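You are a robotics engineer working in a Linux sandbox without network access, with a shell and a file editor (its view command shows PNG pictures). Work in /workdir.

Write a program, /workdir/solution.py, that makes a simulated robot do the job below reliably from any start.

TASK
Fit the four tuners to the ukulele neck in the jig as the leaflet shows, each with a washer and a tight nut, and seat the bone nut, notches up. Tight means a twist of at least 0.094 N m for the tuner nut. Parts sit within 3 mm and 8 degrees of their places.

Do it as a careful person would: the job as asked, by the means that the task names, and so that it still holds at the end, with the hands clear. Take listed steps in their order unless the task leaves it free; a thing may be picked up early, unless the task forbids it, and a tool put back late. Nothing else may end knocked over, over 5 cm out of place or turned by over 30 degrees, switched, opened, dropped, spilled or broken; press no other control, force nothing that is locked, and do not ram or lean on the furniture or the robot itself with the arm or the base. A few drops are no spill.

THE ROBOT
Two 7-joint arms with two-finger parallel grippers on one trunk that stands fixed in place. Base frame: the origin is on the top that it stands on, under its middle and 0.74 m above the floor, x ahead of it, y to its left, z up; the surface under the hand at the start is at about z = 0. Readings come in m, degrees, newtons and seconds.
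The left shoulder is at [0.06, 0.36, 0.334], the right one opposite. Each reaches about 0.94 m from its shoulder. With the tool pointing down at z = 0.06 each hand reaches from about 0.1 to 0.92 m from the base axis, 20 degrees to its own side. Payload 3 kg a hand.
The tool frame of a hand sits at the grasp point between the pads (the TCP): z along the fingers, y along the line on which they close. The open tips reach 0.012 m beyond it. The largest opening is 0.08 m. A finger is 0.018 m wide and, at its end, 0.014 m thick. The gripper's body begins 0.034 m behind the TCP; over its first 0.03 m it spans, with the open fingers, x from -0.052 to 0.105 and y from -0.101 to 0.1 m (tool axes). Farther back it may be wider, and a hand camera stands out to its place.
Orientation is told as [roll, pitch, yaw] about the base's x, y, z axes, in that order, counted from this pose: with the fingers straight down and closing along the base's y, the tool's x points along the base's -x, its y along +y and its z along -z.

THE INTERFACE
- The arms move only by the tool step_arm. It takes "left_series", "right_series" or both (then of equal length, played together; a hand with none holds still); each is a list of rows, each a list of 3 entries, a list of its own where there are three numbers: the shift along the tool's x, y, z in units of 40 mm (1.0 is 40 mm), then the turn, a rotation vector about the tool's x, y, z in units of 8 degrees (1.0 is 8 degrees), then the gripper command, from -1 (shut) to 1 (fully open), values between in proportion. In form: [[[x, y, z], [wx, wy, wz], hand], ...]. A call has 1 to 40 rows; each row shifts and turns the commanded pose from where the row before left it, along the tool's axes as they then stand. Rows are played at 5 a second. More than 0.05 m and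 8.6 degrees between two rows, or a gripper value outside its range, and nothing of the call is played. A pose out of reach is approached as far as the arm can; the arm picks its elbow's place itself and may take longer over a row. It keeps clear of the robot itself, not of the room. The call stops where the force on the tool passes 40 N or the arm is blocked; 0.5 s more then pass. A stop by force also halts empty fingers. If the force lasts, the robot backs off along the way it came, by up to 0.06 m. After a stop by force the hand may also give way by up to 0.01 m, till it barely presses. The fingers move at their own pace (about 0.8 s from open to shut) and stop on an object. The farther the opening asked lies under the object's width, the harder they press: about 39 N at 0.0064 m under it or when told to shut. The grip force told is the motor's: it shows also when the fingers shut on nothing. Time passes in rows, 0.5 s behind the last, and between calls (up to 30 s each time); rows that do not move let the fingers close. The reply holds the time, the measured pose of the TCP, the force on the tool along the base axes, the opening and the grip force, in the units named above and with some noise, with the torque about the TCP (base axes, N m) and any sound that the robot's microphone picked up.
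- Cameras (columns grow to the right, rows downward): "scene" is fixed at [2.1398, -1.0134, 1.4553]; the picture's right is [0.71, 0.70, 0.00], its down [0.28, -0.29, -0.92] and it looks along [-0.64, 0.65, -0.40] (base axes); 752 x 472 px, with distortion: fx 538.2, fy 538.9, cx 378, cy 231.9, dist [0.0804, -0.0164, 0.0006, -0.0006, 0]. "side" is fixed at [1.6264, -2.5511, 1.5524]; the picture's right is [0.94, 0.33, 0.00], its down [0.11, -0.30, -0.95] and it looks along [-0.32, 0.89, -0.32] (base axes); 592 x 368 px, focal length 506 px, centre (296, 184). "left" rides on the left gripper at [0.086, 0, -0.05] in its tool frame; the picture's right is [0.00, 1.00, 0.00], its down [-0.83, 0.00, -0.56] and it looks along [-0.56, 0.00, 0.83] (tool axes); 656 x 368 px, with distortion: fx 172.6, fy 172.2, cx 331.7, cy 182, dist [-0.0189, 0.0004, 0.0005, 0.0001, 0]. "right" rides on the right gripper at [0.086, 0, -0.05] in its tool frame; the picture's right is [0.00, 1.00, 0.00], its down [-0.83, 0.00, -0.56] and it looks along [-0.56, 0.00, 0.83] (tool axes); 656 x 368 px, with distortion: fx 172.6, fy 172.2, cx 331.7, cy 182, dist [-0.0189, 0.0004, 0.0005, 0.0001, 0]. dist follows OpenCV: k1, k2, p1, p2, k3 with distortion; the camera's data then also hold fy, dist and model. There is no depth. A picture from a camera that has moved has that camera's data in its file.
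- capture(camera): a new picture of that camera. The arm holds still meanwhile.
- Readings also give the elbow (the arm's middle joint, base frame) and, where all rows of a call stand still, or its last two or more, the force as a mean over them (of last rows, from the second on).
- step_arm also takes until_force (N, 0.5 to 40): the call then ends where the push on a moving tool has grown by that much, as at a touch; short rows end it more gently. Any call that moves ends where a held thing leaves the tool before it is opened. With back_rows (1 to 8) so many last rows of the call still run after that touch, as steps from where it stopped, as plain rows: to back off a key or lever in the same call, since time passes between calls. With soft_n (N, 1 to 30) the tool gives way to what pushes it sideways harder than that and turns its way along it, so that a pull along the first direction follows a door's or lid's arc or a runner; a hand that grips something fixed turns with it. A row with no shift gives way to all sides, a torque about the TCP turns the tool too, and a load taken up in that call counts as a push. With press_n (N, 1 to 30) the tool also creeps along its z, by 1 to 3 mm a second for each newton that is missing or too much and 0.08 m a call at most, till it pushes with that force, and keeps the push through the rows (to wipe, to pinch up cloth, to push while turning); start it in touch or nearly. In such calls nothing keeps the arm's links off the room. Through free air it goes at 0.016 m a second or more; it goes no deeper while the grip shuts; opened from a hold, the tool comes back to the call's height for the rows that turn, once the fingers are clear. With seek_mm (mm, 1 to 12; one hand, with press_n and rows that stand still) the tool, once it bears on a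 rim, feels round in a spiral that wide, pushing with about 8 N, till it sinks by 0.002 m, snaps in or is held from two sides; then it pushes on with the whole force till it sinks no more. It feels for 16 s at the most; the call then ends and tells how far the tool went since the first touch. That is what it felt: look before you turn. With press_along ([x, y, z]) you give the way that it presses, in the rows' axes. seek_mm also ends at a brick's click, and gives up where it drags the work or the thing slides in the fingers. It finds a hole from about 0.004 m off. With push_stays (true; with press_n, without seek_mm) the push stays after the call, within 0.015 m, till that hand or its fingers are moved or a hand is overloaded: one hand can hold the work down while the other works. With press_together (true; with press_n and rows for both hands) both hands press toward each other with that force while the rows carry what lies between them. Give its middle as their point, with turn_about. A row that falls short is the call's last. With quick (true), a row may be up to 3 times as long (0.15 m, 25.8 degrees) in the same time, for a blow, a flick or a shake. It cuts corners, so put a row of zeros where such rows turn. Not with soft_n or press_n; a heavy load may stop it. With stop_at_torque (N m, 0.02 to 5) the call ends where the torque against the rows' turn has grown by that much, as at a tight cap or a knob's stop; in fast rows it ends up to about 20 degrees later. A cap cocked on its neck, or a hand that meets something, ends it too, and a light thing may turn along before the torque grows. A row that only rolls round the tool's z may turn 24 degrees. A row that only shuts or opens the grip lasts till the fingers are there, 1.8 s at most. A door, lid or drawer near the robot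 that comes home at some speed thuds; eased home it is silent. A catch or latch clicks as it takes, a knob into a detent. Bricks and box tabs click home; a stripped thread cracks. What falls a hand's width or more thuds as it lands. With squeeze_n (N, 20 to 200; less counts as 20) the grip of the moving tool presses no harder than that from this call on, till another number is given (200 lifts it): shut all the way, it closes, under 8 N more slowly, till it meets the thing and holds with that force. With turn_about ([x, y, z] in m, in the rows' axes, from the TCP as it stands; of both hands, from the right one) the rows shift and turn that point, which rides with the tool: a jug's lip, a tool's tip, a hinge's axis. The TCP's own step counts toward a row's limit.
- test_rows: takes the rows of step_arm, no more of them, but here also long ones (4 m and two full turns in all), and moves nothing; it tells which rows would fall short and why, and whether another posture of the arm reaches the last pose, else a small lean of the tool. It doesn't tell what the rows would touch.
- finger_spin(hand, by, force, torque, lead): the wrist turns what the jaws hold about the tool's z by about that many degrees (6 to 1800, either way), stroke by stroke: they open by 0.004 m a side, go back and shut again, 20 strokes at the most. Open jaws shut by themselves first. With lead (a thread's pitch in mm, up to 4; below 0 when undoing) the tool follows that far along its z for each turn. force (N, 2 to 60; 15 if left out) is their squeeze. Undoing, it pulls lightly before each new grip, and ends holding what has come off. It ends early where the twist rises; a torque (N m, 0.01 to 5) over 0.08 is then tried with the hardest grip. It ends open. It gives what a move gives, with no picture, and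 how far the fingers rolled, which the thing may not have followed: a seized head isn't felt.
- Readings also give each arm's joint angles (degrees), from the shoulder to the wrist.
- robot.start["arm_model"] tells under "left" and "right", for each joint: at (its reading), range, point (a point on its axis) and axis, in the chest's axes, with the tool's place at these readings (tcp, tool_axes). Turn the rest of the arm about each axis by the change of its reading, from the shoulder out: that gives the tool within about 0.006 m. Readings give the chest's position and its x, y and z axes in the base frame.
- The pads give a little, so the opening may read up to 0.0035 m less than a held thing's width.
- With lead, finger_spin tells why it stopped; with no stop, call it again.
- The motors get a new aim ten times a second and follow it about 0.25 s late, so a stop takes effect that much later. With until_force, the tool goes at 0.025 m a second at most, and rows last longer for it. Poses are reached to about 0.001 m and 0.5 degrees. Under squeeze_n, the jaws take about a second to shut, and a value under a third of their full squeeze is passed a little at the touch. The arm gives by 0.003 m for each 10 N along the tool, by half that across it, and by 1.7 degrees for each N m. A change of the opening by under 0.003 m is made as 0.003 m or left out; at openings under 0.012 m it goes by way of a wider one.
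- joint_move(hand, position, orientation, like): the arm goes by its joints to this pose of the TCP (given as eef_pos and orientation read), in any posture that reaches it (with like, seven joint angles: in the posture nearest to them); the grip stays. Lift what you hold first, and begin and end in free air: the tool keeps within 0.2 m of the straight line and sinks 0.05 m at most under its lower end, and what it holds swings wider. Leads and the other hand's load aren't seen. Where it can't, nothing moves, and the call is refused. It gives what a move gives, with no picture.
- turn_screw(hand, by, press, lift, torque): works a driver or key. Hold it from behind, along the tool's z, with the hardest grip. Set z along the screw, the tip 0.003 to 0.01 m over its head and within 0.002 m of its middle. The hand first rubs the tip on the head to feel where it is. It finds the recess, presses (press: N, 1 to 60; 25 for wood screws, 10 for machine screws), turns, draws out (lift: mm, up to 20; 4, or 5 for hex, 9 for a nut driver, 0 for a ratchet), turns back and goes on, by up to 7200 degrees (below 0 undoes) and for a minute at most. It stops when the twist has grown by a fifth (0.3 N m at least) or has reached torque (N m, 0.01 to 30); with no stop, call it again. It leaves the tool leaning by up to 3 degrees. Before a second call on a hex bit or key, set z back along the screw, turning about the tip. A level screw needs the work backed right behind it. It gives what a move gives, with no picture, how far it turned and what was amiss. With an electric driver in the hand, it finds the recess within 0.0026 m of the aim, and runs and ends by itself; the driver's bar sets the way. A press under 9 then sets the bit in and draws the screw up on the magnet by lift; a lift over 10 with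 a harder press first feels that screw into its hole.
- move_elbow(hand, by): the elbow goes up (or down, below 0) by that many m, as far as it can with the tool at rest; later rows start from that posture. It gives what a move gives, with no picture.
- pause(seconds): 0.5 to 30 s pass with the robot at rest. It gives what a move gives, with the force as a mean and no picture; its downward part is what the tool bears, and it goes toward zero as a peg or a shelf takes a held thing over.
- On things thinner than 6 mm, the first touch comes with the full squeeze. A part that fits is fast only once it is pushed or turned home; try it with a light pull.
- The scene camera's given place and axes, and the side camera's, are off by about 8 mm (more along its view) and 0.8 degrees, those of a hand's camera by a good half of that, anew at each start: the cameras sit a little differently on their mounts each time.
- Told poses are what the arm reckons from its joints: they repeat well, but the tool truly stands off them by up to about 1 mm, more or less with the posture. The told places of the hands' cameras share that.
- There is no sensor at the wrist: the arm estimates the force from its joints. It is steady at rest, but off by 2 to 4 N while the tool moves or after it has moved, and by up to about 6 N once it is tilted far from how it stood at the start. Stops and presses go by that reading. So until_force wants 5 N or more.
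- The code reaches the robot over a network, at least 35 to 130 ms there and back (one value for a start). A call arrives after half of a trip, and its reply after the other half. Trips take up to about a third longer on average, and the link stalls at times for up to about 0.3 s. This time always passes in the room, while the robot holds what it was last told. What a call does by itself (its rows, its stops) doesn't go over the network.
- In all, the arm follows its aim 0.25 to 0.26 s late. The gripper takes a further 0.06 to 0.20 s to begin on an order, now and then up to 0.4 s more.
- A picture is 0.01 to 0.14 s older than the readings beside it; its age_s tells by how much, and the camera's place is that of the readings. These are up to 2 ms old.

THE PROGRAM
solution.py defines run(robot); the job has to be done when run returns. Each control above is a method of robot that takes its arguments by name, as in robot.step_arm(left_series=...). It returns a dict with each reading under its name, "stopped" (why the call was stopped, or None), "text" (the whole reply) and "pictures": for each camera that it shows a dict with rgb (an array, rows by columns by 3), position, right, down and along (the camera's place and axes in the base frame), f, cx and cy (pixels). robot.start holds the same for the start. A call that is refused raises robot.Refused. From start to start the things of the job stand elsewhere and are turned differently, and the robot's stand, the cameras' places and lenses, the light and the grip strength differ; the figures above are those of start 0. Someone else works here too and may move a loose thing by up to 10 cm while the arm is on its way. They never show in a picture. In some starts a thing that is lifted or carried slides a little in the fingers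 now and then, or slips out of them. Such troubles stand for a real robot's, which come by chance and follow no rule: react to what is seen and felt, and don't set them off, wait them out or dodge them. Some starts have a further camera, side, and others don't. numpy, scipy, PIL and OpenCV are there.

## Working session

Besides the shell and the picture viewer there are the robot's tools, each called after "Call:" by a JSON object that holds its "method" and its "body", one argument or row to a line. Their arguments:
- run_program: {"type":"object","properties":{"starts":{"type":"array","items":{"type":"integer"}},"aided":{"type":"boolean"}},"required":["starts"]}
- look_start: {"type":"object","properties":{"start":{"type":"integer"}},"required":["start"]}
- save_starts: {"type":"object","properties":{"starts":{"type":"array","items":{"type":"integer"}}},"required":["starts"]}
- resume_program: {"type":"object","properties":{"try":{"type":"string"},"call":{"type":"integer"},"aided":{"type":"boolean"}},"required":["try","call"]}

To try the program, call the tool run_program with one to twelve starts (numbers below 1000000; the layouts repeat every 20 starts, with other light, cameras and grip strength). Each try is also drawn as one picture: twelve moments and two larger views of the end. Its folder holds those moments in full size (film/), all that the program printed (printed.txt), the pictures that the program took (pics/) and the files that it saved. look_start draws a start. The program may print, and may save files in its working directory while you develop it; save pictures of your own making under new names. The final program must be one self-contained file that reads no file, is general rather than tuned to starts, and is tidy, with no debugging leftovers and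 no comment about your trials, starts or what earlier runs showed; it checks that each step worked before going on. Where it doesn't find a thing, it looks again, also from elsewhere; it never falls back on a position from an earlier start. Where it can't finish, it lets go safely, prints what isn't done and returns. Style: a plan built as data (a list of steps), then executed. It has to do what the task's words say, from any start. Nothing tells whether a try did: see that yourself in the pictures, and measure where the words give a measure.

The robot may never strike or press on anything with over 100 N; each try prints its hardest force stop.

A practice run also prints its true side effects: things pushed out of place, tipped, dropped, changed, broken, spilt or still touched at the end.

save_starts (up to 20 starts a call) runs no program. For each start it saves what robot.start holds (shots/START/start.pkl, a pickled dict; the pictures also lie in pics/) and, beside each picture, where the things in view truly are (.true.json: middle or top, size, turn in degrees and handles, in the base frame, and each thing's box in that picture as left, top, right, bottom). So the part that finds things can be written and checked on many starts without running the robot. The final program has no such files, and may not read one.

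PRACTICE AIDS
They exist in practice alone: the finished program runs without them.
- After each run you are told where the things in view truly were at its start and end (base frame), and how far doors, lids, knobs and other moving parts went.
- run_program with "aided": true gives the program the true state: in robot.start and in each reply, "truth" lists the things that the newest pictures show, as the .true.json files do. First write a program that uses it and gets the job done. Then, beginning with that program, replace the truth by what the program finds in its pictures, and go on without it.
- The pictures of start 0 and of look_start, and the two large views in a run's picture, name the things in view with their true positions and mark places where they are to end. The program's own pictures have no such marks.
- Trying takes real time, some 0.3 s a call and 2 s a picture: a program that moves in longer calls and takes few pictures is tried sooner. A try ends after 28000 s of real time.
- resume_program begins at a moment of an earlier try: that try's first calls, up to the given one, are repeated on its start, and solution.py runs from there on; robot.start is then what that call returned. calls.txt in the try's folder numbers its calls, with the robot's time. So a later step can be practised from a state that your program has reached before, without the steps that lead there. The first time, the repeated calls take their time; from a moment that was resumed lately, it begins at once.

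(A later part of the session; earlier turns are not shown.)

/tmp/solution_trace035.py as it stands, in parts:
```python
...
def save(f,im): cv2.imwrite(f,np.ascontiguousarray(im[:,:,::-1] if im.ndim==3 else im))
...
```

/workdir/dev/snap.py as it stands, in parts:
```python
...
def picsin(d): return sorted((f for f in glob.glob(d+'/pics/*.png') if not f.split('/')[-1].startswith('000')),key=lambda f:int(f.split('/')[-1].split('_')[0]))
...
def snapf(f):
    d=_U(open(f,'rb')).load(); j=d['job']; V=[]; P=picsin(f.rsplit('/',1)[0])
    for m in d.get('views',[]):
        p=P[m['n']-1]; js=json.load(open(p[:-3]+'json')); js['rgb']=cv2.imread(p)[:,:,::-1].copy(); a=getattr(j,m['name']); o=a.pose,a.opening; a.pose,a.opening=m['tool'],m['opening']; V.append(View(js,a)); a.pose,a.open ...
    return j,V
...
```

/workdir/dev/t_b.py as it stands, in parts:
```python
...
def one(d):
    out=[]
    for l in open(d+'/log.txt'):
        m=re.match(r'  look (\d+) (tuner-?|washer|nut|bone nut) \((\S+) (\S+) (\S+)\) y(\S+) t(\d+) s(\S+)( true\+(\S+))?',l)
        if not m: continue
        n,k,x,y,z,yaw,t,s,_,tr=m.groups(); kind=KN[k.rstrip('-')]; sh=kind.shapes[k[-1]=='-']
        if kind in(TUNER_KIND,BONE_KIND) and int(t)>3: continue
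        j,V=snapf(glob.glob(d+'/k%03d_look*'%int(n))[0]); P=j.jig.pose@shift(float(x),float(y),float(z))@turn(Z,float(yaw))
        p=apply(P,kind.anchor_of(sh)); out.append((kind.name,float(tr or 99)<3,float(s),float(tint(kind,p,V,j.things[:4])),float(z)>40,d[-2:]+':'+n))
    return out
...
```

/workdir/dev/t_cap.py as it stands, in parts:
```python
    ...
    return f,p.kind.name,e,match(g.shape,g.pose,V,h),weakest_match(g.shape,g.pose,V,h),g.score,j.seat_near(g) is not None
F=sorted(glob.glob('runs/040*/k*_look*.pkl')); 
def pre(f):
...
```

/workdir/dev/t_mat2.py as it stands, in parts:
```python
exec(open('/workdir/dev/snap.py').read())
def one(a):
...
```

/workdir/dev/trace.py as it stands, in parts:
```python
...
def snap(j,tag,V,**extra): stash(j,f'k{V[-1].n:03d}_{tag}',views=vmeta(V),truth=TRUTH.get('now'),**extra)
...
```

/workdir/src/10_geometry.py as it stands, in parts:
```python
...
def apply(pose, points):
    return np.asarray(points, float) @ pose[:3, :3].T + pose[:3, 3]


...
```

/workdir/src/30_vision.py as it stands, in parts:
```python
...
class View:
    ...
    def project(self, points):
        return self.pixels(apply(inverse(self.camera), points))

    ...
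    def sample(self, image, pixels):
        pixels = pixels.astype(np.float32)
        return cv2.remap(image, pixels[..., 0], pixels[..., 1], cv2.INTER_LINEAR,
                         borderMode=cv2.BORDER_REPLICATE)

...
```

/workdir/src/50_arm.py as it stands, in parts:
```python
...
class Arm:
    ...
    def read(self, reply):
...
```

Call:
{"method": "run_program", "body": {
  "starts": [101,102,103,104,105,106,107,108,109,110,111,112],
  "aided": true
}}

```text
start 101: the program ran to its end; ended at 1518 s after 765 calls; force stops 0; side effects: none; picture: runs/042_start101/film.png
truly, at the start (base frame, m): ukulele tuner middle [0.474, -0.295, 0.022], turned 32.0 degrees; ukulele tuner middle [0.562, -0.237, 0.032], turned 65.0 degrees; ukulele tuner middle [0.499, -0.192, 0.032], turned -84.0 degrees; ukulele tuner middle [0.33, -0.15, 0.032], turned 108.0 degrees; ukulele neck middle [0.61, 0.012, 0.035], turned -96.0 degrees; brass tuner washer middle [0.425, 0.368, 0.019], turned 90.0 degrees; brass tuner washer middle [0.425, 0.414, 0.019], turned 90.0 degrees; brass tuner washer middle [0.379, 0.368, 0.019], turned 90.0 degrees; brass tuner washer middle [0.379, 0.414, 0.019], turned 90.0 degrees; white bone nut middle [0.541, 0.465, 0.015], turned 145.0 degrees; tuner nut middle [0.557, 0.425, 0.013], turned 172.0 degrees; tuner nut middle [0.577, 0.502, 0.003], turned 18.0 degrees; tuner nut middle [0.447, 0.432, 0.013], turned -110.0 degrees; tuner nut middle [0.637, 0.447, 0.013], turned 27.0 degrees; maple neck jig middle [0.425, 0.11, 0.033], turned 90.0 degrees; ukulele board middle [0.495, 0.11, 0.024], turned 90.0 degrees
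truly, at the end (base frame, m): ukulele tuner middle [0.457, -0.061, 0.069], turned 88.0 degrees; ukulele tuner middle [0.457, -0.015, 0.069], turned 87.0 degrees; ukulele tuner middle [0.392, -0.014, 0.069], turned 88.0 degrees; ukulele tuner middle [0.392, -0.06, 0.069], turned 88.0 degrees; ukulele neck middle [0.426, 0.113, 0.05], turned 89.0 degrees; brass tuner washer middle [0.405, -0.016, 0.073], turned 155.0 degrees; brass tuner washer middle [0.443, -0.062, 0.073], turned 100.0 degrees; brass tuner washer middle [0.443, -0.016, 0.073], turned 113.0 degrees; brass tuner washer middle [0.405, -0.062, 0.073], turned 30.0 degrees; white bone nut middle [0.426, 0.023, 0.078], turned 89.0 degrees; tuner nut middle [0.405, -0.062, 0.077], turned 94.0 degrees; tuner nut middle [0.405, -0.016, 0.077], turned -26.0 degrees; tuner nut middle [0.443, -0.063, 0.077], turned 95.0 degrees; tuner nut middle [0.443, -0.016, 0.077], turned -27.0 degrees
truly, parts that move: brown carton left bottom flap turns from 90 (shut) to 0 (open) degrees: -1.1 at the start, -1.1 to -1.1 on the way, -1.1 at the end; brown carton right bottom flap turns from 90 (shut) to 0 (open) degrees: 1 at the start, 1 to 1 on the way, 1 at the end; brown carton front bottom flap turns from 90 (shut) to 0 (open) degrees: 0.2 at the start, 0.2 to 0.2 on the way, 0.2 at the end
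put on washer 4: the left arm was stopped on its way
The tuners, washers, nuts and the bone nut are fitted.

start 102: the program ran to its end; ended at 1641 s after 804 calls; force stops 0; side effects: none; picture: runs/042_start102/film.png
truly, at the start (base frame, m): ukulele tuner middle [0.313, -0.352, 0.025], turned -72.0 degrees; ukulele tuner middle [0.315, -0.267, 0.026], turned -58.0 degrees; ukulele tuner middle [0.488, -0.266, 0.032], turned -85.0 degrees; ukulele tuner middle [0.493, -0.391, 0.011], turned -35.0 degrees; ukulele neck middle [0.59, 0.012, 0.038], turned 90.0 degrees; brass tuner washer middle [0.425, 0.268, 0.019], turned 90.0 degrees; brass tuner washer middle [0.425, 0.314, 0.019], turned 90.0 degrees; brass tuner washer middle [0.379, 0.268, 0.019], turned 90.0 degrees; brass tuner washer middle [0.379, 0.314, 0.019], turned 90.0 degrees; white bone nut middle [0.606, 0.26, 0.015], turned -130.0 degrees; tuner nut middle [0.438, 0.333, 0.013], turned 110.0 degrees; tuner nut middle [0.615, 0.366, 0.013], turned -132.0 degrees; tuner nut middle [0.411, 0.402, 0.003], turned 47.0 degrees; tuner nut middle [0.324, 0.329, 0.003], turned -85.0 degrees; ukulele leaflet middle [0.213, 0.029, 0.133], turned 90.0 degrees; ukulele board middle [0.495, 0.01, 0.024], turned 90.0 degrees
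truly, at the end (base frame, m): ukulele tuner middle [0.457, -0.115, 0.069], turned 88.0 degrees; ukulele tuner middle [0.457, -0.161, 0.069], turned 88.0 degrees; ukulele tuner middle [0.393, -0.114, 0.069], turned 88.0 degrees; ukulele tuner middle [0.393, -0.16, 0.069], turned 88.0 degrees; ukulele neck middle [0.425, 0.013, 0.05], turned 90.0 degrees; brass tuner washer middle [0.406, -0.116, 0.073], turned 93.0 degrees; brass tuner washer middle [0.406, -0.162, 0.073], turned 72.0 degrees; brass tuner washer middle [0.444, -0.117, 0.073], turned 84.0 degrees; brass tuner washer middle [0.444, -0.163, 0.073], turned 36.0 degrees; white bone nut middle [0.426, -0.078, 0.078], turned 90.0 degrees; tuner nut middle [0.406, -0.163, 0.077], turned 94.0 degrees; tuner nut middle [0.406, -0.117, 0.077], turned 153.0 degrees; tuner nut middle [0.444, -0.163, 0.077], turned -28.0 degrees; tuner nut middle [0.444, -0.117, 0.077], turned 153.0 degrees
truly, parts that move: brown carton left bottom flap turns from 90 (shut) to 0 (open) degrees: -1.1 at the start, -1.1 to -1.1 on the way, -1.1 at the end; brown carton right bottom flap turns from 90 (shut) to 0 (open) degrees: 1 at the start, 1 to 1 on the way, 1 at the end
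The tuners, washers, nuts and the bone nut are fitted.

start 103: the program ran to its end; ended at 1596 s after 786 calls; force stops 0; side effects: none; picture: runs/042_start103/film.png
truly, at the start (base frame, m): ukulele tuner middle [0.584, -0.31, 0.032], turned -36.0 degrees; ukulele tuner middle [0.327, -0.39, 0.027], turned 42.0 degrees; ukulele tuner middle [0.509, -0.365, 0.032], turned 82.0 degrees; ukulele tuner middle [0.453, -0.375, 0.032], turned 174.0 degrees; ukulele neck middle [0.59, -0.038, 0.038], turned 90.0 degrees; brass tuner washer middle [0.425, 0.218, 0.019], turned 90.0 degrees; brass tuner washer middle [0.425, 0.264, 0.019], turned 90.0 degrees; brass tuner washer middle [0.379, 0.218, 0.019], turned 90.0 degrees; brass tuner washer middle [0.379, 0.264, 0.019], turned 90.0 degrees; white bone nut middle [0.486, 0.326, 0.005], turned 90.0 degrees; tuner nut middle [0.317, 0.266, 0.003], turned 155.0 degrees; tuner nut middle [0.615, 0.221, 0.013], turned 11.0 degrees; tuner nut middle [0.339, 0.326, 0.008], turned -177.0 degrees; tuner nut middle [0.619, 0.258, 0.013], turned 58.0 degrees; maple neck jig middle [0.425, -0.04, 0.033], turned 90.0 degrees; ukulele board middle [0.495, -0.04, 0.024], turned 90.0 degrees
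truly, at the end (base frame, m): ukulele tuner middle [0.459, -0.166, 0.069], turned 88.0 degrees; ukulele tuner middle [0.459, -0.212, 0.069], turned 88.0 degrees; ukulele tuner middle [0.395, -0.165, 0.069], turned 88.0 degrees; ukulele tuner middle [0.395, -0.211, 0.069], turned 88.0 degrees; ukulele neck middle [0.427, -0.038, 0.05], turned 90.0 degrees; brass tuner washer middle [0.408, -0.168, 0.073], turned 77.0 degrees; brass tuner washer middle [0.408, -0.213, 0.073], turned 61.0 degrees; brass tuner washer middle [0.446, -0.167, 0.073], turned 16.0 degrees; brass tuner washer middle [0.446, -0.213, 0.073], turned 51.0 degrees; white bone nut middle [0.428, -0.128, 0.078], turned -89.0 degrees; tuner nut middle [0.446, -0.167, 0.077], turned 28.0 degrees; tuner nut middle [0.446, -0.213, 0.077], turned -25.0 degrees; tuner nut middle [0.408, -0.167, 0.077], turned 156.0 degrees; tuner nut middle [0.408, -0.213, 0.077], turned 35.0 degrees
truly, parts that move: brown carton right bottom flap turns from 90 (shut) to 0 (open) degrees: 1 at the start, 1 to 1 on the way, 1 at the end; brown carton left bottom flap turns from 90 (shut) to 0 (open) degrees: -1.1 at the start, -1.1 to -1.1 on the way, -1.1 at the end
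The tuners, washers, nuts and the bone nut are fitted.

start 104: the program ran to its end; ended at 1601 s after 770 calls; force stops 0; side effects: none; picture: runs/042_start104/film.png
truly, at the start (base frame, m): ukulele tuner middle [0.29, -0.362, 0.032], turned 158.0 degrees; ukulele tuner middle [0.441, -0.446, 0.022], turned 108.0 degrees; ukulele tuner middle [0.382, -0.333, 0.032], turned 141.0 degrees; ukulele tuner middle [0.379, -0.423, 0.025], turned 153.0 degrees; ukulele neck middle [0.514, -0.081, 0.038], turned 83.0 degrees; brass tuner washer middle [0.375, 0.218, 0.019], turned 90.0 degrees; brass tuner washer middle [0.375, 0.264, 0.019], turned 90.0 degrees; white bone nut middle [0.455, 0.324, 0.013], turned -150.0 degrees; tuner nut middle [0.341, 0.234, 0.013], turned 116.0 degrees; tuner nut middle [0.492, 0.236, 0.013], turned -26.0 degrees; ukulele board middle [0.445, -0.04, 0.024], turned 90.0 degrees; maple neck jig middle [0.375, -0.04, 0.033], turned 90.0 degrees
truly, at the end (base frame, m): ukulele tuner middle [0.408, -0.212, 0.069], turned 88.0 degrees; ukulele tuner middle [0.408, -0.166, 0.069], turned 88.0 degrees; ukulele tuner middle [0.344, -0.165, 0.069], turned 88.0 degrees; ukulele tuner middle [0.344, -0.211, 0.069], turned 88.0 degrees; ukulele neck middle [0.377, -0.038, 0.05], turned 90.0 degrees; brass tuner washer middle [0.357, -0.167, 0.073], turned 80.0 degrees; brass tuner washer middle [0.395, -0.167, 0.073], turned 71.0 degrees; brass tuner washer middle [0.395, -0.213, 0.073], turned 100.0 degrees; brass tuner washer middle [0.357, -0.213, 0.073], turned 29.0 degrees; white bone nut middle [0.376, -0.128, 0.078], turned 90.0 degrees; tuner nut middle [0.357, -0.213, 0.077], turned -178.0 degrees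; tuner nut middle [0.395, -0.213, 0.077], turned 93.0 degrees; tuner nut middle [0.395, -0.167, 0.077], turned -150.0 degrees; tuner nut middle [0.357, -0.167, 0.077], turned -117.0 degrees
truly, parts that move: brown carton right bottom flap turns from 90 (shut) to 0 (open) degrees: 1 at the start, 1 to 1 on the way, 1 at the end; brown carton left bottom flap turns from 90 (shut) to 0 (open) degrees: -1.1 at the start, -1.1 to -1.1 on the way, -1.1 at the end
The tuners, washers, nuts and the bone nut are fitted.

start 105: the program ran to its end; ended at 1647 s after 883 calls; force stops 0; side effects: none; picture: runs/042_start105/film.png
truly, at the start (base frame, m): ukulele tuner middle [0.528, -0.471, 0.026], turned -40.0 degrees; ukulele tuner middle [0.325, -0.391, 0.028], turned 128.0 degrees; ukulele tuner middle [0.396, -0.479, 0.022], turned 64.0 degrees; ukulele tuner middle [0.578, -0.387, 0.032], turned -71.0 degrees; ukulele neck middle [0.633, -0.074, 0.023], turned 96.0 degrees; brass tuner washer middle [0.425, 0.168, 0.019], turned 90.0 degrees; brass tuner washer middle [0.425, 0.214, 0.019], turned 90.0 degrees; brass tuner washer middle [0.379, 0.168, 0.019], turned 90.0 degrees; brass tuner washer middle [0.379, 0.214, 0.019], turned 90.0 degrees; white bone nut middle [0.411, 0.305, 0.005], turned -135.0 degrees; tuner nut middle [0.483, 0.162, 0.013], turned 154.0 degrees; tuner nut middle [0.45, 0.255, 0.013], turned -135.0 degrees; tuner nut middle [0.529, 0.262, 0.013], turned -48.0 degrees; tuner nut middle [0.314, 0.214, 0.003], turned 2.0 degrees; maple neck jig middle [0.425, -0.09, 0.033], turned 90.0 degrees; ukulele board middle [0.495, -0.09, 0.024], turned 90.0 degrees
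truly, at the end (base frame, m): ukulele tuner middle [0.457, -0.216, 0.069], turned 88.0 degrees; ukulele tuner middle [0.457, -0.262, 0.069], turned 88.0 degrees; ukulele tuner middle [0.393, -0.261, 0.069], turned 89.0 degrees; ukulele tuner middle [0.393, -0.215, 0.069], turned 88.0 degrees; ukulele neck middle [0.427, -0.088, 0.05], turned 90.0 degrees; brass tuner washer middle [0.406, -0.217, 0.073], turned 66.0 degrees; brass tuner washer middle [0.406, -0.263, 0.073], turned 36.0 degrees; brass tuner washer middle [0.444, -0.217, 0.073], turned 81.0 degrees; brass tuner washer middle [0.444, -0.263, 0.073], turned 45.0 degrees; white bone nut middle [0.425, -0.178, 0.078], turned -91.0 degrees; tuner nut middle [0.406, -0.217, 0.077], turned -149.0 degrees; tuner nut middle [0.406, -0.263, 0.077], turned 123.0 degrees; tuner nut middle [0.444, -0.263, 0.077], turned -89.0 degrees; tuner nut middle [0.444, -0.217, 0.077], turned 32.0 degrees
truly, parts that move: brown carton left bottom flap turns from 90 (shut) to 0 (open) degrees: -1.1 at the start, -1.1 to -1.1 on the way, -1.1 at the end; brown carton right bottom flap turns from 90 (shut) to 0 (open) degrees: 1 at the start, 1 to 1 on the way, 1 at the end
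put in tuner 3: the right arm was stopped on its way
put on washer 1: the left arm was stopped on its way
The tuners, washers, nuts and the bone nut are fitted.

start 106: the program ran to its end; ended at 1642 s after 852 calls; force stops 0; side effects: none; picture: runs/042_start106/film.png
truly, at the start (base frame, m): ukulele tuner middle [0.558, -0.226, 0.032], turned 129.0 degrees; ukulele tuner middle [0.47, -0.203, 0.032], turned -107.0 degrees; ukulele tuner middle [0.477, -0.344, 0.022], turned -162.0 degrees; ukulele tuner middle [0.329, -0.285, 0.032], turned 58.0 degrees; ukulele neck middle [0.54, 0.062, 0.038], turned 90.0 degrees; brass tuner washer middle [0.375, 0.318, 0.019], turned 90.0 degrees; brass tuner washer middle [0.375, 0.364, 0.019], turned 90.0 degrees; brass tuner washer middle [0.329, 0.318, 0.019], turned 90.0 degrees; brass tuner washer middle [0.329, 0.364, 0.019], turned 90.0 degrees; white bone nut middle [0.492, 0.386, 0.015], turned 23.0 degrees; tuner nut middle [0.554, 0.318, 0.013], turned 57.0 degrees; tuner nut middle [0.602, 0.45, 0.003], turned -179.0 degrees; tuner nut middle [0.337, 0.455, 0.003], turned 89.0 degrees; tuner nut middle [0.369, 0.455, 0.003], turned -3.0 degrees; ukulele board middle [0.445, 0.06, 0.024], turned 90.0 degrees; maple neck jig middle [0.375, 0.06, 0.033], turned 90.0 degrees
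truly, at the end (base frame, m): ukulele tuner middle [0.407, -0.111, 0.069], turned 88.0 degrees; ukulele tuner middle [0.407, -0.066, 0.069], turned 87.0 degrees; ukulele tuner middle [0.343, -0.11, 0.069], turned 87.0 degrees; ukulele tuner middle [0.343, -0.064, 0.069], turned 87.0 degrees; ukulele neck middle [0.376, 0.063, 0.05], turned 90.0 degrees; brass tuner washer middle [0.356, -0.066, 0.073], turned 70.0 degrees; brass tuner washer middle [0.394, -0.112, 0.073], turned 33.0 degrees; brass tuner washer middle [0.394, -0.067, 0.073], turned 78.0 degrees; brass tuner washer middle [0.357, -0.113, 0.073], turned 25.0 degrees; white bone nut middle [0.377, -0.027, 0.078], turned -90.0 degrees; tuner nut middle [0.394, -0.067, 0.077], turned -25.0 degrees; tuner nut middle [0.356, -0.067, 0.077], turned 156.0 degrees; tuner nut middle [0.356, -0.113, 0.077], turned -28.0 degrees; tuner nut middle [0.394, -0.113, 0.077], turned -85.0 degrees
truly, parts that move: brown carton left bottom flap turns from 90 (shut) to 0 (open) degrees: -1.1 at the start, -1.1 to -1.1 on the way, -1.1 at the end; brown carton right bottom flap turns from 90 (shut) to 0 (open) degrees: 1 at the start, 1 to 1 on the way, 1 at the end
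put in tuner 3: the part does not go into its place
The tuners, washers, nuts and the bone nut are fitted.

start 107: the program ran to its end; ended at 1604 s after 783 calls; force stops 0; side effects: none; picture: runs/042_start107/film.png
truly, at the start (base frame, m): ukulele tuner middle [0.567, -0.347, 0.032], turned 8.0 degrees; ukulele tuner middle [0.332, -0.34, 0.032], turned -81.0 degrees; ukulele tuner middle [0.428, -0.367, 0.026], turned 140.0 degrees; ukulele tuner middle [0.352, -0.239, 0.032], turned 42.0 degrees; ukulele neck middle [0.608, 0.048, 0.023], turned 108.0 degrees; brass tuner washer middle [0.425, 0.268, 0.019], turned 90.0 degrees; brass tuner washer middle [0.425, 0.314, 0.019], turned 90.0 degrees; brass tuner washer middle [0.379, 0.268, 0.019], turned 90.0 degrees; brass tuner washer middle [0.379, 0.314, 0.019], turned 90.0 degrees; white bone nut middle [0.365, 0.354, 0.015], turned -31.0 degrees; tuner nut middle [0.406, 0.354, 0.013], turned -65.0 degrees; tuner nut middle [0.323, 0.376, 0.003], turned -51.0 degrees; tuner nut middle [0.325, 0.279, 0.003], turned 138.0 degrees; tuner nut middle [0.505, 0.342, 0.013], turned -178.0 degrees; ukulele board middle [0.495, 0.01, 0.024], turned 90.0 degrees; maple neck jig middle [0.425, 0.01, 0.033], turned 90.0 degrees
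truly, at the end (base frame, m): ukulele tuner middle [0.458, -0.115, 0.069], turned 88.0 degrees; ukulele tuner middle [0.458, -0.161, 0.069], turned 88.0 degrees; ukulele tuner middle [0.394, -0.16, 0.069], turned 88.0 degrees; ukulele tuner middle [0.394, -0.114, 0.069], turned 88.0 degrees; ukulele neck middle [0.426, 0.013, 0.05], turned 90.0 degrees; brass tuner washer middle [0.407, -0.117, 0.073], turned 69.0 degrees; brass tuner washer middle [0.407, -0.163, 0.073], turned 44.0 degrees; brass tuner washer middle [0.445, -0.116, 0.073], turned 69.0 degrees; brass tuner washer middle [0.445, -0.162, 0.073], turned 28.0 degrees; white bone nut middle [0.426, -0.077, 0.078], turned -90.0 degrees; tuner nut middle [0.445, -0.163, 0.077], turned -147.0 degrees; tuner nut middle [0.407, -0.163, 0.077], turned -145.0 degrees; tuner nut middle [0.445, -0.117, 0.077], turned 154.0 degrees; tuner nut middle [0.407, -0.117, 0.077], turned 94.0 degrees
truly, parts that move: brown carton left bottom flap turns from 90 (shut) to 0 (open) degrees: -1.1 at the start, -1.1 to -1.1 on the way, -1.1 at the end; brown carton right bottom flap turns from 90 (shut) to 0 (open) degrees: 1 at the start, 1 to 1 on the way, 1 at the end
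screw on and tighten nut 4: the left arm was stopped on its way
The tuners, washers, nuts and the bone nut are fitted.

start 108: the program ran to its end; ended at 1817 s after 899 calls; force stops 0; side effects: none; picture: runs/042_start108/film.png
truly, at the start (base frame, m): ukulele tuner middle [0.243, -0.321, 0.012], turned -129.0 degrees; ukulele tuner middle [0.404, -0.294, 0.032], turned 75.0 degrees; ukulele tuner middle [0.51, -0.319, 0.032], turned -32.0 degrees; ukulele tuner middle [0.402, -0.426, 0.022], turned -51.0 degrees; ukulele neck middle [0.54, -0.038, 0.038], turned 90.0 degrees; tuner nut middle [0.447, 0.249, 0.013], turned -174.0 degrees; tuner nut middle [0.517, 0.272, 0.013], turned 179.0 degrees; tuner nut middle [0.583, 0.319, 0.013], turned 40.0 degrees; ukulele board middle [0.445, -0.04, 0.024], turned 90.0 degrees; maple neck jig middle [0.375, -0.04, 0.033], turned 90.0 degrees
truly, at the end (base frame, m): ukulele tuner middle [0.409, -0.211, 0.069], turned 88.0 degrees; ukulele tuner middle [0.409, -0.165, 0.069], turned 87.0 degrees; ukulele tuner middle [0.344, -0.164, 0.069], turned 88.0 degrees; ukulele tuner middle [0.344, -0.21, 0.069], turned 88.0 degrees; ukulele neck middle [0.377, -0.037, 0.05], turned 90.0 degrees; brass tuner washer middle [0.358, -0.166, 0.073], turned -173.0 degrees; brass tuner washer middle [0.358, -0.212, 0.073], turned 35.0 degrees; brass tuner washer middle [0.396, -0.166, 0.073], turned -3.0 degrees; brass tuner washer middle [0.396, -0.212, 0.073], turned 74.0 degrees; white bone nut middle [0.378, -0.128, 0.078], turned 90.0 degrees; tuner nut middle [0.357, -0.213, 0.077], turned 124.0 degrees; tuner nut middle [0.395, -0.212, 0.077], turned 95.0 degrees; tuner nut middle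 [0.357, -0.166, 0.077], turned -34.0 degrees; tuner nut middle [0.395, -0.166, 0.077], turned -89.0 degrees
truly, parts that move: brown carton left bottom flap turns from 90 (shut) to 0 (open) degrees: -1.1 at the start, -1.1 to -1.1 on the way, -1.1 at the end; brown carton right bottom flap turns from 90 (shut) to 0 (open) degrees: 1 at the start, 1 to 1 on the way, 1 at the end; brown carton front bottom flap turns from 90 (shut) to 0 (open) degrees: 0.2 at the start, 0.2 to 0.2 on the way, 0.2 at the end
put in tuner 3: the part has moved
put on washer 4: the left arm was stopped on its way
The tuners, washers, nuts and the bone nut are fitted.

start 109: the program ran to its end; ended at 1722 s after 927 calls; force stops 0; side effects: none; picture: runs/042_start109/film.png
truly, at the start (base frame, m): ukulele tuner middle [0.603, -0.347, 0.032], turned 127.0 degrees; ukulele tuner middle [0.497, -0.443, 0.012], turned -59.0 degrees; ukulele tuner middle [0.375, -0.45, 0.022], turned -86.0 degrees; ukulele tuner middle [0.5, -0.28, 0.032], turned 79.0 degrees; ukulele neck middle [0.59, -0.038, 0.038], turned 90.0 degrees; brass tuner washer middle [0.425, 0.218, 0.019], turned 90.0 degrees; brass tuner washer middle [0.425, 0.264, 0.019], turned 90.0 degrees; brass tuner washer middle [0.379, 0.218, 0.019], turned 90.0 degrees; brass tuner washer middle [0.379, 0.264, 0.019], turned 90.0 degrees; white bone nut middle [0.608, 0.204, 0.015], turned 167.0 degrees; tuner nut middle [0.413, 0.271, 0.013], turned 148.0 degrees; tuner nut middle [0.464, 0.302, 0.013], turned 50.0 degrees; tuner nut middle [0.631, 0.312, 0.013], turned -111.0 degrees; tuner nut middle [0.382, 0.353, 0.003], turned 38.0 degrees; maple neck jig middle [0.425, -0.04, 0.033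], turned 90.0 degrees; ukulele board middle [0.495, -0.04, 0.024], turned 90.0 degrees
truly, at the end (base frame, m): ukulele tuner middle [0.458, -0.164, 0.069], turned 89.0 degrees; ukulele tuner middle [0.457, -0.21, 0.069], turned 90.0 degrees; ukulele tuner middle [0.393, -0.21, 0.069], turned 88.0 degrees; ukulele tuner middle [0.393, -0.164, 0.069], turned 88.0 degrees; ukulele neck middle [0.427, -0.036, 0.05], turned 90.0 degrees; brass tuner washer middle [0.407, -0.166, 0.073], turned 14.0 degrees; brass tuner washer middle [0.406, -0.212, 0.073], turned 21.0 degrees; brass tuner washer middle [0.445, -0.166, 0.073], turned 78.0 degrees; brass tuner washer middle [0.445, -0.212, 0.073], turned 14.0 degrees; white bone nut middle [0.428, -0.127, 0.078], turned 90.0 degrees; tuner nut middle [0.445, -0.166, 0.077], turned 93.0 degrees; tuner nut middle [0.407, -0.212, 0.077], turned -27.0 degrees; tuner nut middle [0.407, -0.166, 0.077], turned 152.0 degrees; tuner nut middle [0.444, -0.212, 0.077], turned -24.0 degrees
truly, parts that move: brown carton left bottom flap turns from 90 (shut) to 0 (open) degrees: -1.1 at the start, -1.1 to -1.1 on the way, -1.1 at the end; brown carton right bottom flap turns from 90 (shut) to 0 (open) degrees: 1 at the start, 1 to 1 on the way, 1 at the end
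put in tuner 2: the part does not go into its place
put on washer 3: the left arm was stopped on its way
put on washer 3: the right arm was stopped on its way
The tuners, washers, nuts and the bone nut are fitted.

start 110: the program ran to its end; ended at 1945 s after 823 calls; force stops 0; side effects: none; picture: runs/042_start110/film.png
truly, at the start (base frame, m): ukulele tuner middle [0.277, -0.334, 0.027], turned 43.0 degrees; ukulele tuner middle [0.491, -0.286, 0.032], turned -22.0 degrees; ukulele tuner middle [0.502, -0.374, 0.032], turned -102.0 degrees; ukulele tuner middle [0.367, -0.347, 0.032], turned 9.0 degrees; ukulele neck middle [0.54, -0.038, 0.038], turned 90.0 degrees; brass tuner washer middle [0.375, 0.218, 0.019], turned 90.0 degrees; brass tuner washer middle [0.375, 0.264, 0.019], turned 90.0 degrees; brass tuner washer middle [0.329, 0.218, 0.019], turned 90.0 degrees; brass tuner washer middle [0.329, 0.264, 0.019], turned 90.0 degrees; white bone nut middle [0.507, 0.354, 0.005], turned -49.0 degrees; tuner nut middle [0.375, 0.237, 0.013], turned 125.0 degrees; tuner nut middle [0.444, 0.335, 0.003], turned -96.0 degrees; tuner nut middle [0.513, 0.235, 0.013], turned 174.0 degrees; ukulele board middle [0.445, -0.04, 0.024], turned 90.0 degrees; maple neck jig middle [0.375, -0.04, 0.033], turned 90.0 degrees; ukulele leaflet middle [0.169, 0.032, 0.133], turned 91.0 degrees
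truly, at the end (base frame, m): ukulele tuner middle [0.407, -0.21, 0.069], turned 88.0 degrees; ukulele tuner middle [0.407, -0.165, 0.069], turned 87.0 degrees; ukulele tuner middle [0.342, -0.209, 0.069], turned 87.0 degrees; ukulele tuner middle [0.342, -0.163, 0.069], turned 87.0 degrees; ukulele neck middle [0.376, -0.036, 0.05], turned 90.0 degrees; brass tuner washer middle [0.394, -0.166, 0.073], turned 80.0 degrees; brass tuner washer middle [0.394, -0.211, 0.073], turned 50.0 degrees; brass tuner washer middle [0.356, -0.166, 0.073], turned -38.0 degrees; brass tuner washer middle [0.356, -0.211, 0.073], turned 4.0 degrees; white bone nut middle [0.377, -0.126, 0.078], turned 90.0 degrees; tuner nut middle [0.393, -0.212, 0.077], turned 89.0 degrees; tuner nut middle [0.356, -0.166, 0.077], turned -147.0 degrees; tuner nut middle [0.355, -0.212, 0.077], turned 59.0 degrees; tuner nut middle [0.394, -0.166, 0.077], turned -29.0 degrees
truly, parts that move: brown carton left bottom flap turns from 90 (shut) to 0 (open) degrees: -1.1 at the start, -1.1 to -1.1 on the way, -1.1 at the end; brown carton right bottom flap turns from 90 (shut) to 0 (open) degrees: 1 at the start, 1 to 1 on the way, 1 at the end
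put on washer 3: the right arm was stopped on its way
The tuners, washers, nuts and the bone nut are fitted.

start 111: the program ran to its end; ended at 1565 s after 768 calls; force stops 0; side effects: none; picture: runs/042_start111/film.png
truly, at the start (base frame, m): ukulele tuner middle [0.414, -0.236, 0.032], turned 2.0 degrees; ukulele tuner middle [0.348, -0.395, 0.022], turned -51.0 degrees; ukulele tuner middle [0.46, -0.372, 0.025], turned -39.0 degrees; ukulele tuner middle [0.458, -0.299, 0.032], turned -109.0 degrees; ukulele neck middle [0.54, 0.012, 0.038], turned 90.0 degrees; white bone nut middle [0.414, 0.341, 0.015], turned 180.0 degrees; tuner nut middle [0.579, 0.297, 0.013], turned 81.0 degrees; tuner nut middle [0.489, 0.376, 0.007], turned 164.0 degrees; tuner nut middle [0.587, 0.341, 0.013], turned 126.0 degrees; ukulele board middle [0.445, 0.01, 0.024], turned 90.0 degrees; maple neck jig middle [0.375, 0.01, 0.033], turned 90.0 degrees
truly, at the end (base frame, m): ukulele tuner middle [0.407, -0.116, 0.069], turned 87.0 degrees; ukulele tuner middle [0.407, -0.161, 0.069], turned 89.0 degrees; ukulele tuner middle [0.343, -0.161, 0.069], turned 87.0 degrees; ukulele tuner middle [0.343, -0.115, 0.069], turned 88.0 degrees; ukulele neck middle [0.375, 0.012, 0.05], turned 90.0 degrees; brass tuner washer middle [0.356, -0.117, 0.073], turned 85.0 degrees; brass tuner washer middle [0.357, -0.163, 0.073], turned 36.0 degrees; brass tuner washer middle [0.394, -0.117, 0.073], turned 71.0 degrees; brass tuner washer middle [0.394, -0.162, 0.073], turned 35.0 degrees; white bone nut middle [0.376, -0.078, 0.078], turned 90.0 degrees; tuner nut middle [0.356, -0.117, 0.077], turned 97.0 degrees; tuner nut middle [0.394, -0.163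, 0.077], turned 37.0 degrees; tuner nut middle [0.394, -0.117, 0.077], turned 155.0 degrees; tuner nut middle [0.356, -0.163, 0.077], turned 3.0 degrees
truly, parts that move: brown carton left bottom flap turns from 90 (shut) to 0 (open) degrees: -1.1 at the start, -1.1 to -1.1 on the way, -1.1 at the end; brown carton right bottom flap turns from 90 (shut) to 0 (open) degrees: 1 at the start, 1 to 1 on the way, 1 at the end
The tuners, washers, nuts and the bone nut are fitted.

start 112: the program ran to its end; ended at 1677 s after 801 calls; force stops 0; side effects: none; picture: runs/042_start112/film.png
truly, at the start (base frame, m): ukulele tuner middle [0.513, -0.331, 0.022], turned 112.0 degrees; ukulele tuner middle [0.441, -0.311, 0.026], turned 112.0 degrees; ukulele tuner middle [0.374, -0.317, 0.026], turned 145.0 degrees; ukulele tuner middle [0.334, -0.201, 0.032], turned -127.0 degrees; ukulele neck middle [0.573, -0.033, 0.038], turned 91.0 degrees; brass tuner washer middle [0.375, 0.318, 0.019], turned 90.0 degrees; brass tuner washer middle [0.375, 0.364, 0.019], turned 90.0 degrees; brass tuner washer middle [0.329, 0.318, 0.019], turned 90.0 degrees; brass tuner washer middle [0.329, 0.364, 0.019], turned 90.0 degrees; tuner nut middle [0.427, 0.428, 0.003], turned 164.0 degrees; tuner nut middle [0.355, 0.43, 0.003], turned -119.0 degrees; tuner nut middle [0.594, 0.319, 0.013], turned 85.0 degrees; tuner nut middle [0.447, 0.316, 0.013], turned -161.0 degrees; ukulele board middle [0.445, 0.06, 0.024], turned 90.0 degrees; maple neck jig middle [0.375, 0.06, 0.033], turned 90.0 degrees; ukulele leaflet middle [0.17, 0.06, 0.133], turned 90.0 degrees
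truly, at the end (base frame, m): ukulele tuner middle [0.408, -0.066, 0.069], turned 87.0 degrees; ukulele tuner middle [0.408, -0.111, 0.069], turned 89.0 degrees; ukulele tuner middle [0.343, -0.111, 0.069], turned 88.0 degrees; ukulele tuner middle [0.343, -0.065, 0.069], turned 87.0 degrees; ukulele neck middle [0.377, 0.063, 0.05], turned 90.0 degrees; brass tuner washer middle [0.357, -0.067, 0.073], turned 80.0 degrees; brass tuner washer middle [0.357, -0.113, 0.073], turned 36.0 degrees; brass tuner washer middle [0.395, -0.067, 0.073], turned 103.0 degrees; brass tuner washer middle [0.395, -0.113, 0.073], turned 48.0 degrees; white bone nut middle [0.377, -0.028, 0.078], turned 90.0 degrees; tuner nut middle [0.395, -0.067, 0.077], turned 143.0 degrees; tuner nut middle [0.357, -0.067, 0.077], turned -157.0 degrees; tuner nut middle [0.394, -0.113, 0.077], turned 26.0 degrees; tuner nut middle [0.357, -0.113, 0.077], turned -145.0 degrees
truly, parts that move: brown carton left bottom flap turns from 90 (shut) to 0 (open) degrees: -1.1 at the start, -1.1 to -1.1 on the way, -1.1 at the end; brown carton right bottom flap turns from 90 (shut) to 0 (open) degrees: 1 at the start, 1 to 1 on the way, 1 at the end
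The tuners, washers, nuts and the bone nut are fitted.
```

```bash
cd /workdir && cp -r src backup/src_042 && grep -H "STOP\|SOUND\|JOINT\|Traceback" runs/042_*/log.txt | sed 's#runs/042_##; s#/log.txt##' | cut -c1-130; awk '/== 7/,/== 8/' runs/042_start106/log.txt | cut -c1-150; awk '/== 6/,/== 7/' runs/042_start109/log.txt | cut -c1-150; grep -H "end real" runs/042_*/log.txt | sed 's#runs/042_##; s#/log.txt##' | tr '\n' ' '
```

```text
start101:   STOP 483 step_arm stopped in row 10 (left hand): the held thing left the tool; the commanded pose is now the measured 
start105:   STOP 176 step_arm stopped in row 14 (right hand): the held thing left the tool; the commanded pose is now the measured
start105:   STOP 366 step_arm stopped in row 9 (left hand): the held thing left the tool; the commanded pose is now the measured o
start107:   STOP 677 step_arm stopped in row 5 (left hand): the held thing left the tool; the commanded pose is now the measured o
start108:   STOP 580 step_arm stopped in row 14 (left hand): the held thing left the tool; the commanded pose is now the measured 
start109:   STOP 549 step_arm stopped in row 12 (left hand): the held thing left the tool; the commanded pose is now the measured 
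start109:   SOUND 549 thud
start109:   STOP 596 step_arm stopped in row 6 (right hand): the held thing left the tool; the commanded pose is now the measured 
start110:   STOP 441 step_arm stopped in row 10 (right hand): the held thing left the tool; the commanded pose is now the measured
== 7 put in tuner 3 call 204 real 329
  look 50 tuner- (100.1 -390.8 0.0) y-73 t0 s0.51 true+1.1 moved 0.4
  hover 51 m0.47 w206 (0.3 0.4 0.0)
  take right tuner True tilt 0 yaw -238 open+14 cost 0 w6.5 miss (-0.2 0.0 0.2)
  hold 52 m0.20 w6.5 true (0.1 -0.2 5.5) CHANGED (0.1 -0.1 4.1)(0.0 0.0 -0.8)
  jig 52 1 True (0.2 1.2) m0.71
  hold 53 m0.34 w6.5 true (-0.8 -0.7 2.0) 
  jig 53 2 True (-0.0 -0.3) m0.66
   tap (0.9 -0.1 8.5)
   tap (1.2 0.3 7.6)
   tap (-0.7 0.5 6.5)
   tap (0.5 0.6 5.5)
   tap (-1.2 0.6 5.2)
   tap (0.2 -1.2 6.7)
   tap (1.7 -0.3 6.6)
   tap (1.6 1.6 4.6)
   tap (0.1 1.8 5.1)
   tap (-1.3 1.3 5.5)
   tap (-1.6 -0.1 6.1)
   tap (-0.9 -1.2 6.2)
   tap (0.2 -1.3 5.8)
   tap (1.1 -0.9 5.9)
!! 271 put in tuner 3: the part does not go into its place
  set aside tuner- (34.1 -258.0 11.0) y-144 t0 s0.51 true+123.7
  look 56 tuner (174.2 -297.0 11.3) y38 t0 s0.58 true+0.6 moved 1.4
  hover 57 m0.51 w200 (-0.6 -0.2 0.0)
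  take right tuner True tilt 0 yaw 84 open+14 cost 0 w6.5 miss (0.3 0.0 -0.4)
  jig 58 1 True (0.4 -0.2) m0.72
  jig 59 2 True (-0.1 -0.4) m0.67
   tap (0.0 -0.1 7.9)
   tap (0.3 0.0 7.9)
   tap (1.2 0.8 8.6)
   tap (-0.6 0.0 0.7)
  jig 62 3 True (-0.4 -0.1) m0.63
  look 62 tuner (19.0 -172.9 48.4) y1 t1 s0.53 true+1.0 moved 0.8
== 8 put in tuner 4 call 326 real 498
== 6 put in tuner 2 call 134 real 311
  look 41 tuner (167.8 -316.0 10.0) y37 t0 s0.56 true+1.2 moved 0.6
  hover 42 m0.54 w176 (0.4 0.6 0.0)
  take right tuner True tilt 0 yaw 67 open+14 cost 0 w6.5 miss (0.2 0.0 0.0)
  hold 43 m0.20 w6.5 true (0.6 0.1 -0.3) CHANGED (0.7 -1.6 -0.7)(-0.0 -0.0 7.0)
  jig 43 1 True (-0.2 0.7) m0.72
  jig 44 2 True (0.0 -0.4) m0.70
   tap (-0.1 -0.1 8.3)
   tap (1.1 0.2 8.3)
   tap (0.5 0.7 8.6)
   tap (-0.5 0.3 8.5)
   tap (-1.0 -0.3 8.2)
   tap (0.4 -0.3 8.1)
   tap (1.5 -0.2 8.6)
   tap (0.9 1.2 8.7)
   tap (0.0 1.3 8.5)
   tap (-1.8 1.3 8.6)
   tap (-1.1 0.2 8.4)
   tap (-0.8 -1.2 8.2)
   tap (-0.2 -2.1 8.5)
   tap (0.9 -1.1 8.0)
!! 203 put in tuner 2: the part does not go into its place
  set aside tuner (45.2 -281.0 11.3) y13 t0 s0.56 true+129.6
  look 47 tuner- (-63.1 -409.4 0.0) y4 t0 s0.53 true+1.2 moved 0.3
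  hover 48 m0.35 w199 (0.9 -1.3 -0.0)
  take right tuner True tilt 0 yaw -41 open+14 cost 0 w6.5 miss (0.2 0.0 -0.1)
  jig 49 1 True (0.2 0.7) m0.74
  jig 50 2 True (0.0 -0.3) m0.69
   tap (0.3 -0.1 -0.2)
  jig 53 3 True (0.2 -0.4) m0.73
  look 53 tuner- (-19.1 -172.8 48.5) y-180 t1 s0.49 true+1.0 moved 0.9
== 7 put in tuner 3 call 252 real 465
start101:end real 1942 calls 765 start102:end real 2202 calls 804 start103:end real 2148 calls 786 start104:end real 2131 calls 770 start105:end real 2156 calls 883 start106:end real 2157 calls 852 start107:end real 2020 calls 783 start108:end real 2526 calls 899 start109:end real 2271 calls 927 start110:end real 2654 calls 823 start111:end real 2008 calls 768 start112:end real 2210 calls 801 
```

```bash
cd /workdir && cat > dev/endview.py <<'E'
exec(open('/workdir/dev/snap.py').read())
import sys
ims=[]
for d in sorted(glob.glob('runs/'+sys.argv[1]+'*')):
    P=picsin(d)
    if len(P)<60: continue
    best=None
    for p in P[-3:]:
        im=cv2.imread(p)
    f=sorted(glob.glob(d+'/k*_look*.pkl'))[-1]; j,V=snapf(f)
    v=min(V,key=lambda v:np.linalg.norm(v.eye-apply(j.jig.pose,(0,-110,80))))
    xs=np.arange(-48,48,.3); ys=np.arange(-70,-190,-.3); Pp=apply(j.jig.pose,np.dstack([*np.meshgrid(xs,ys),np.full((len(ys),len(xs)),82.)]))
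    im=v.sample(v.rgb,v.project(Pp)).copy(); cv2.putText(im,d.split('start')[-1],(3,14),0,.5,(255,255,0)); ims.append(im)
ims+=[ims[0]*0]*(-len(ims)%4)
save('v/a.png',np.vstack([np.hstack(ims[i:i+4]) for i in range(0,len(ims),4)]))
E
rm -f v/a.png; python3 dev/endview.py 042
```

```text
(no output)
```

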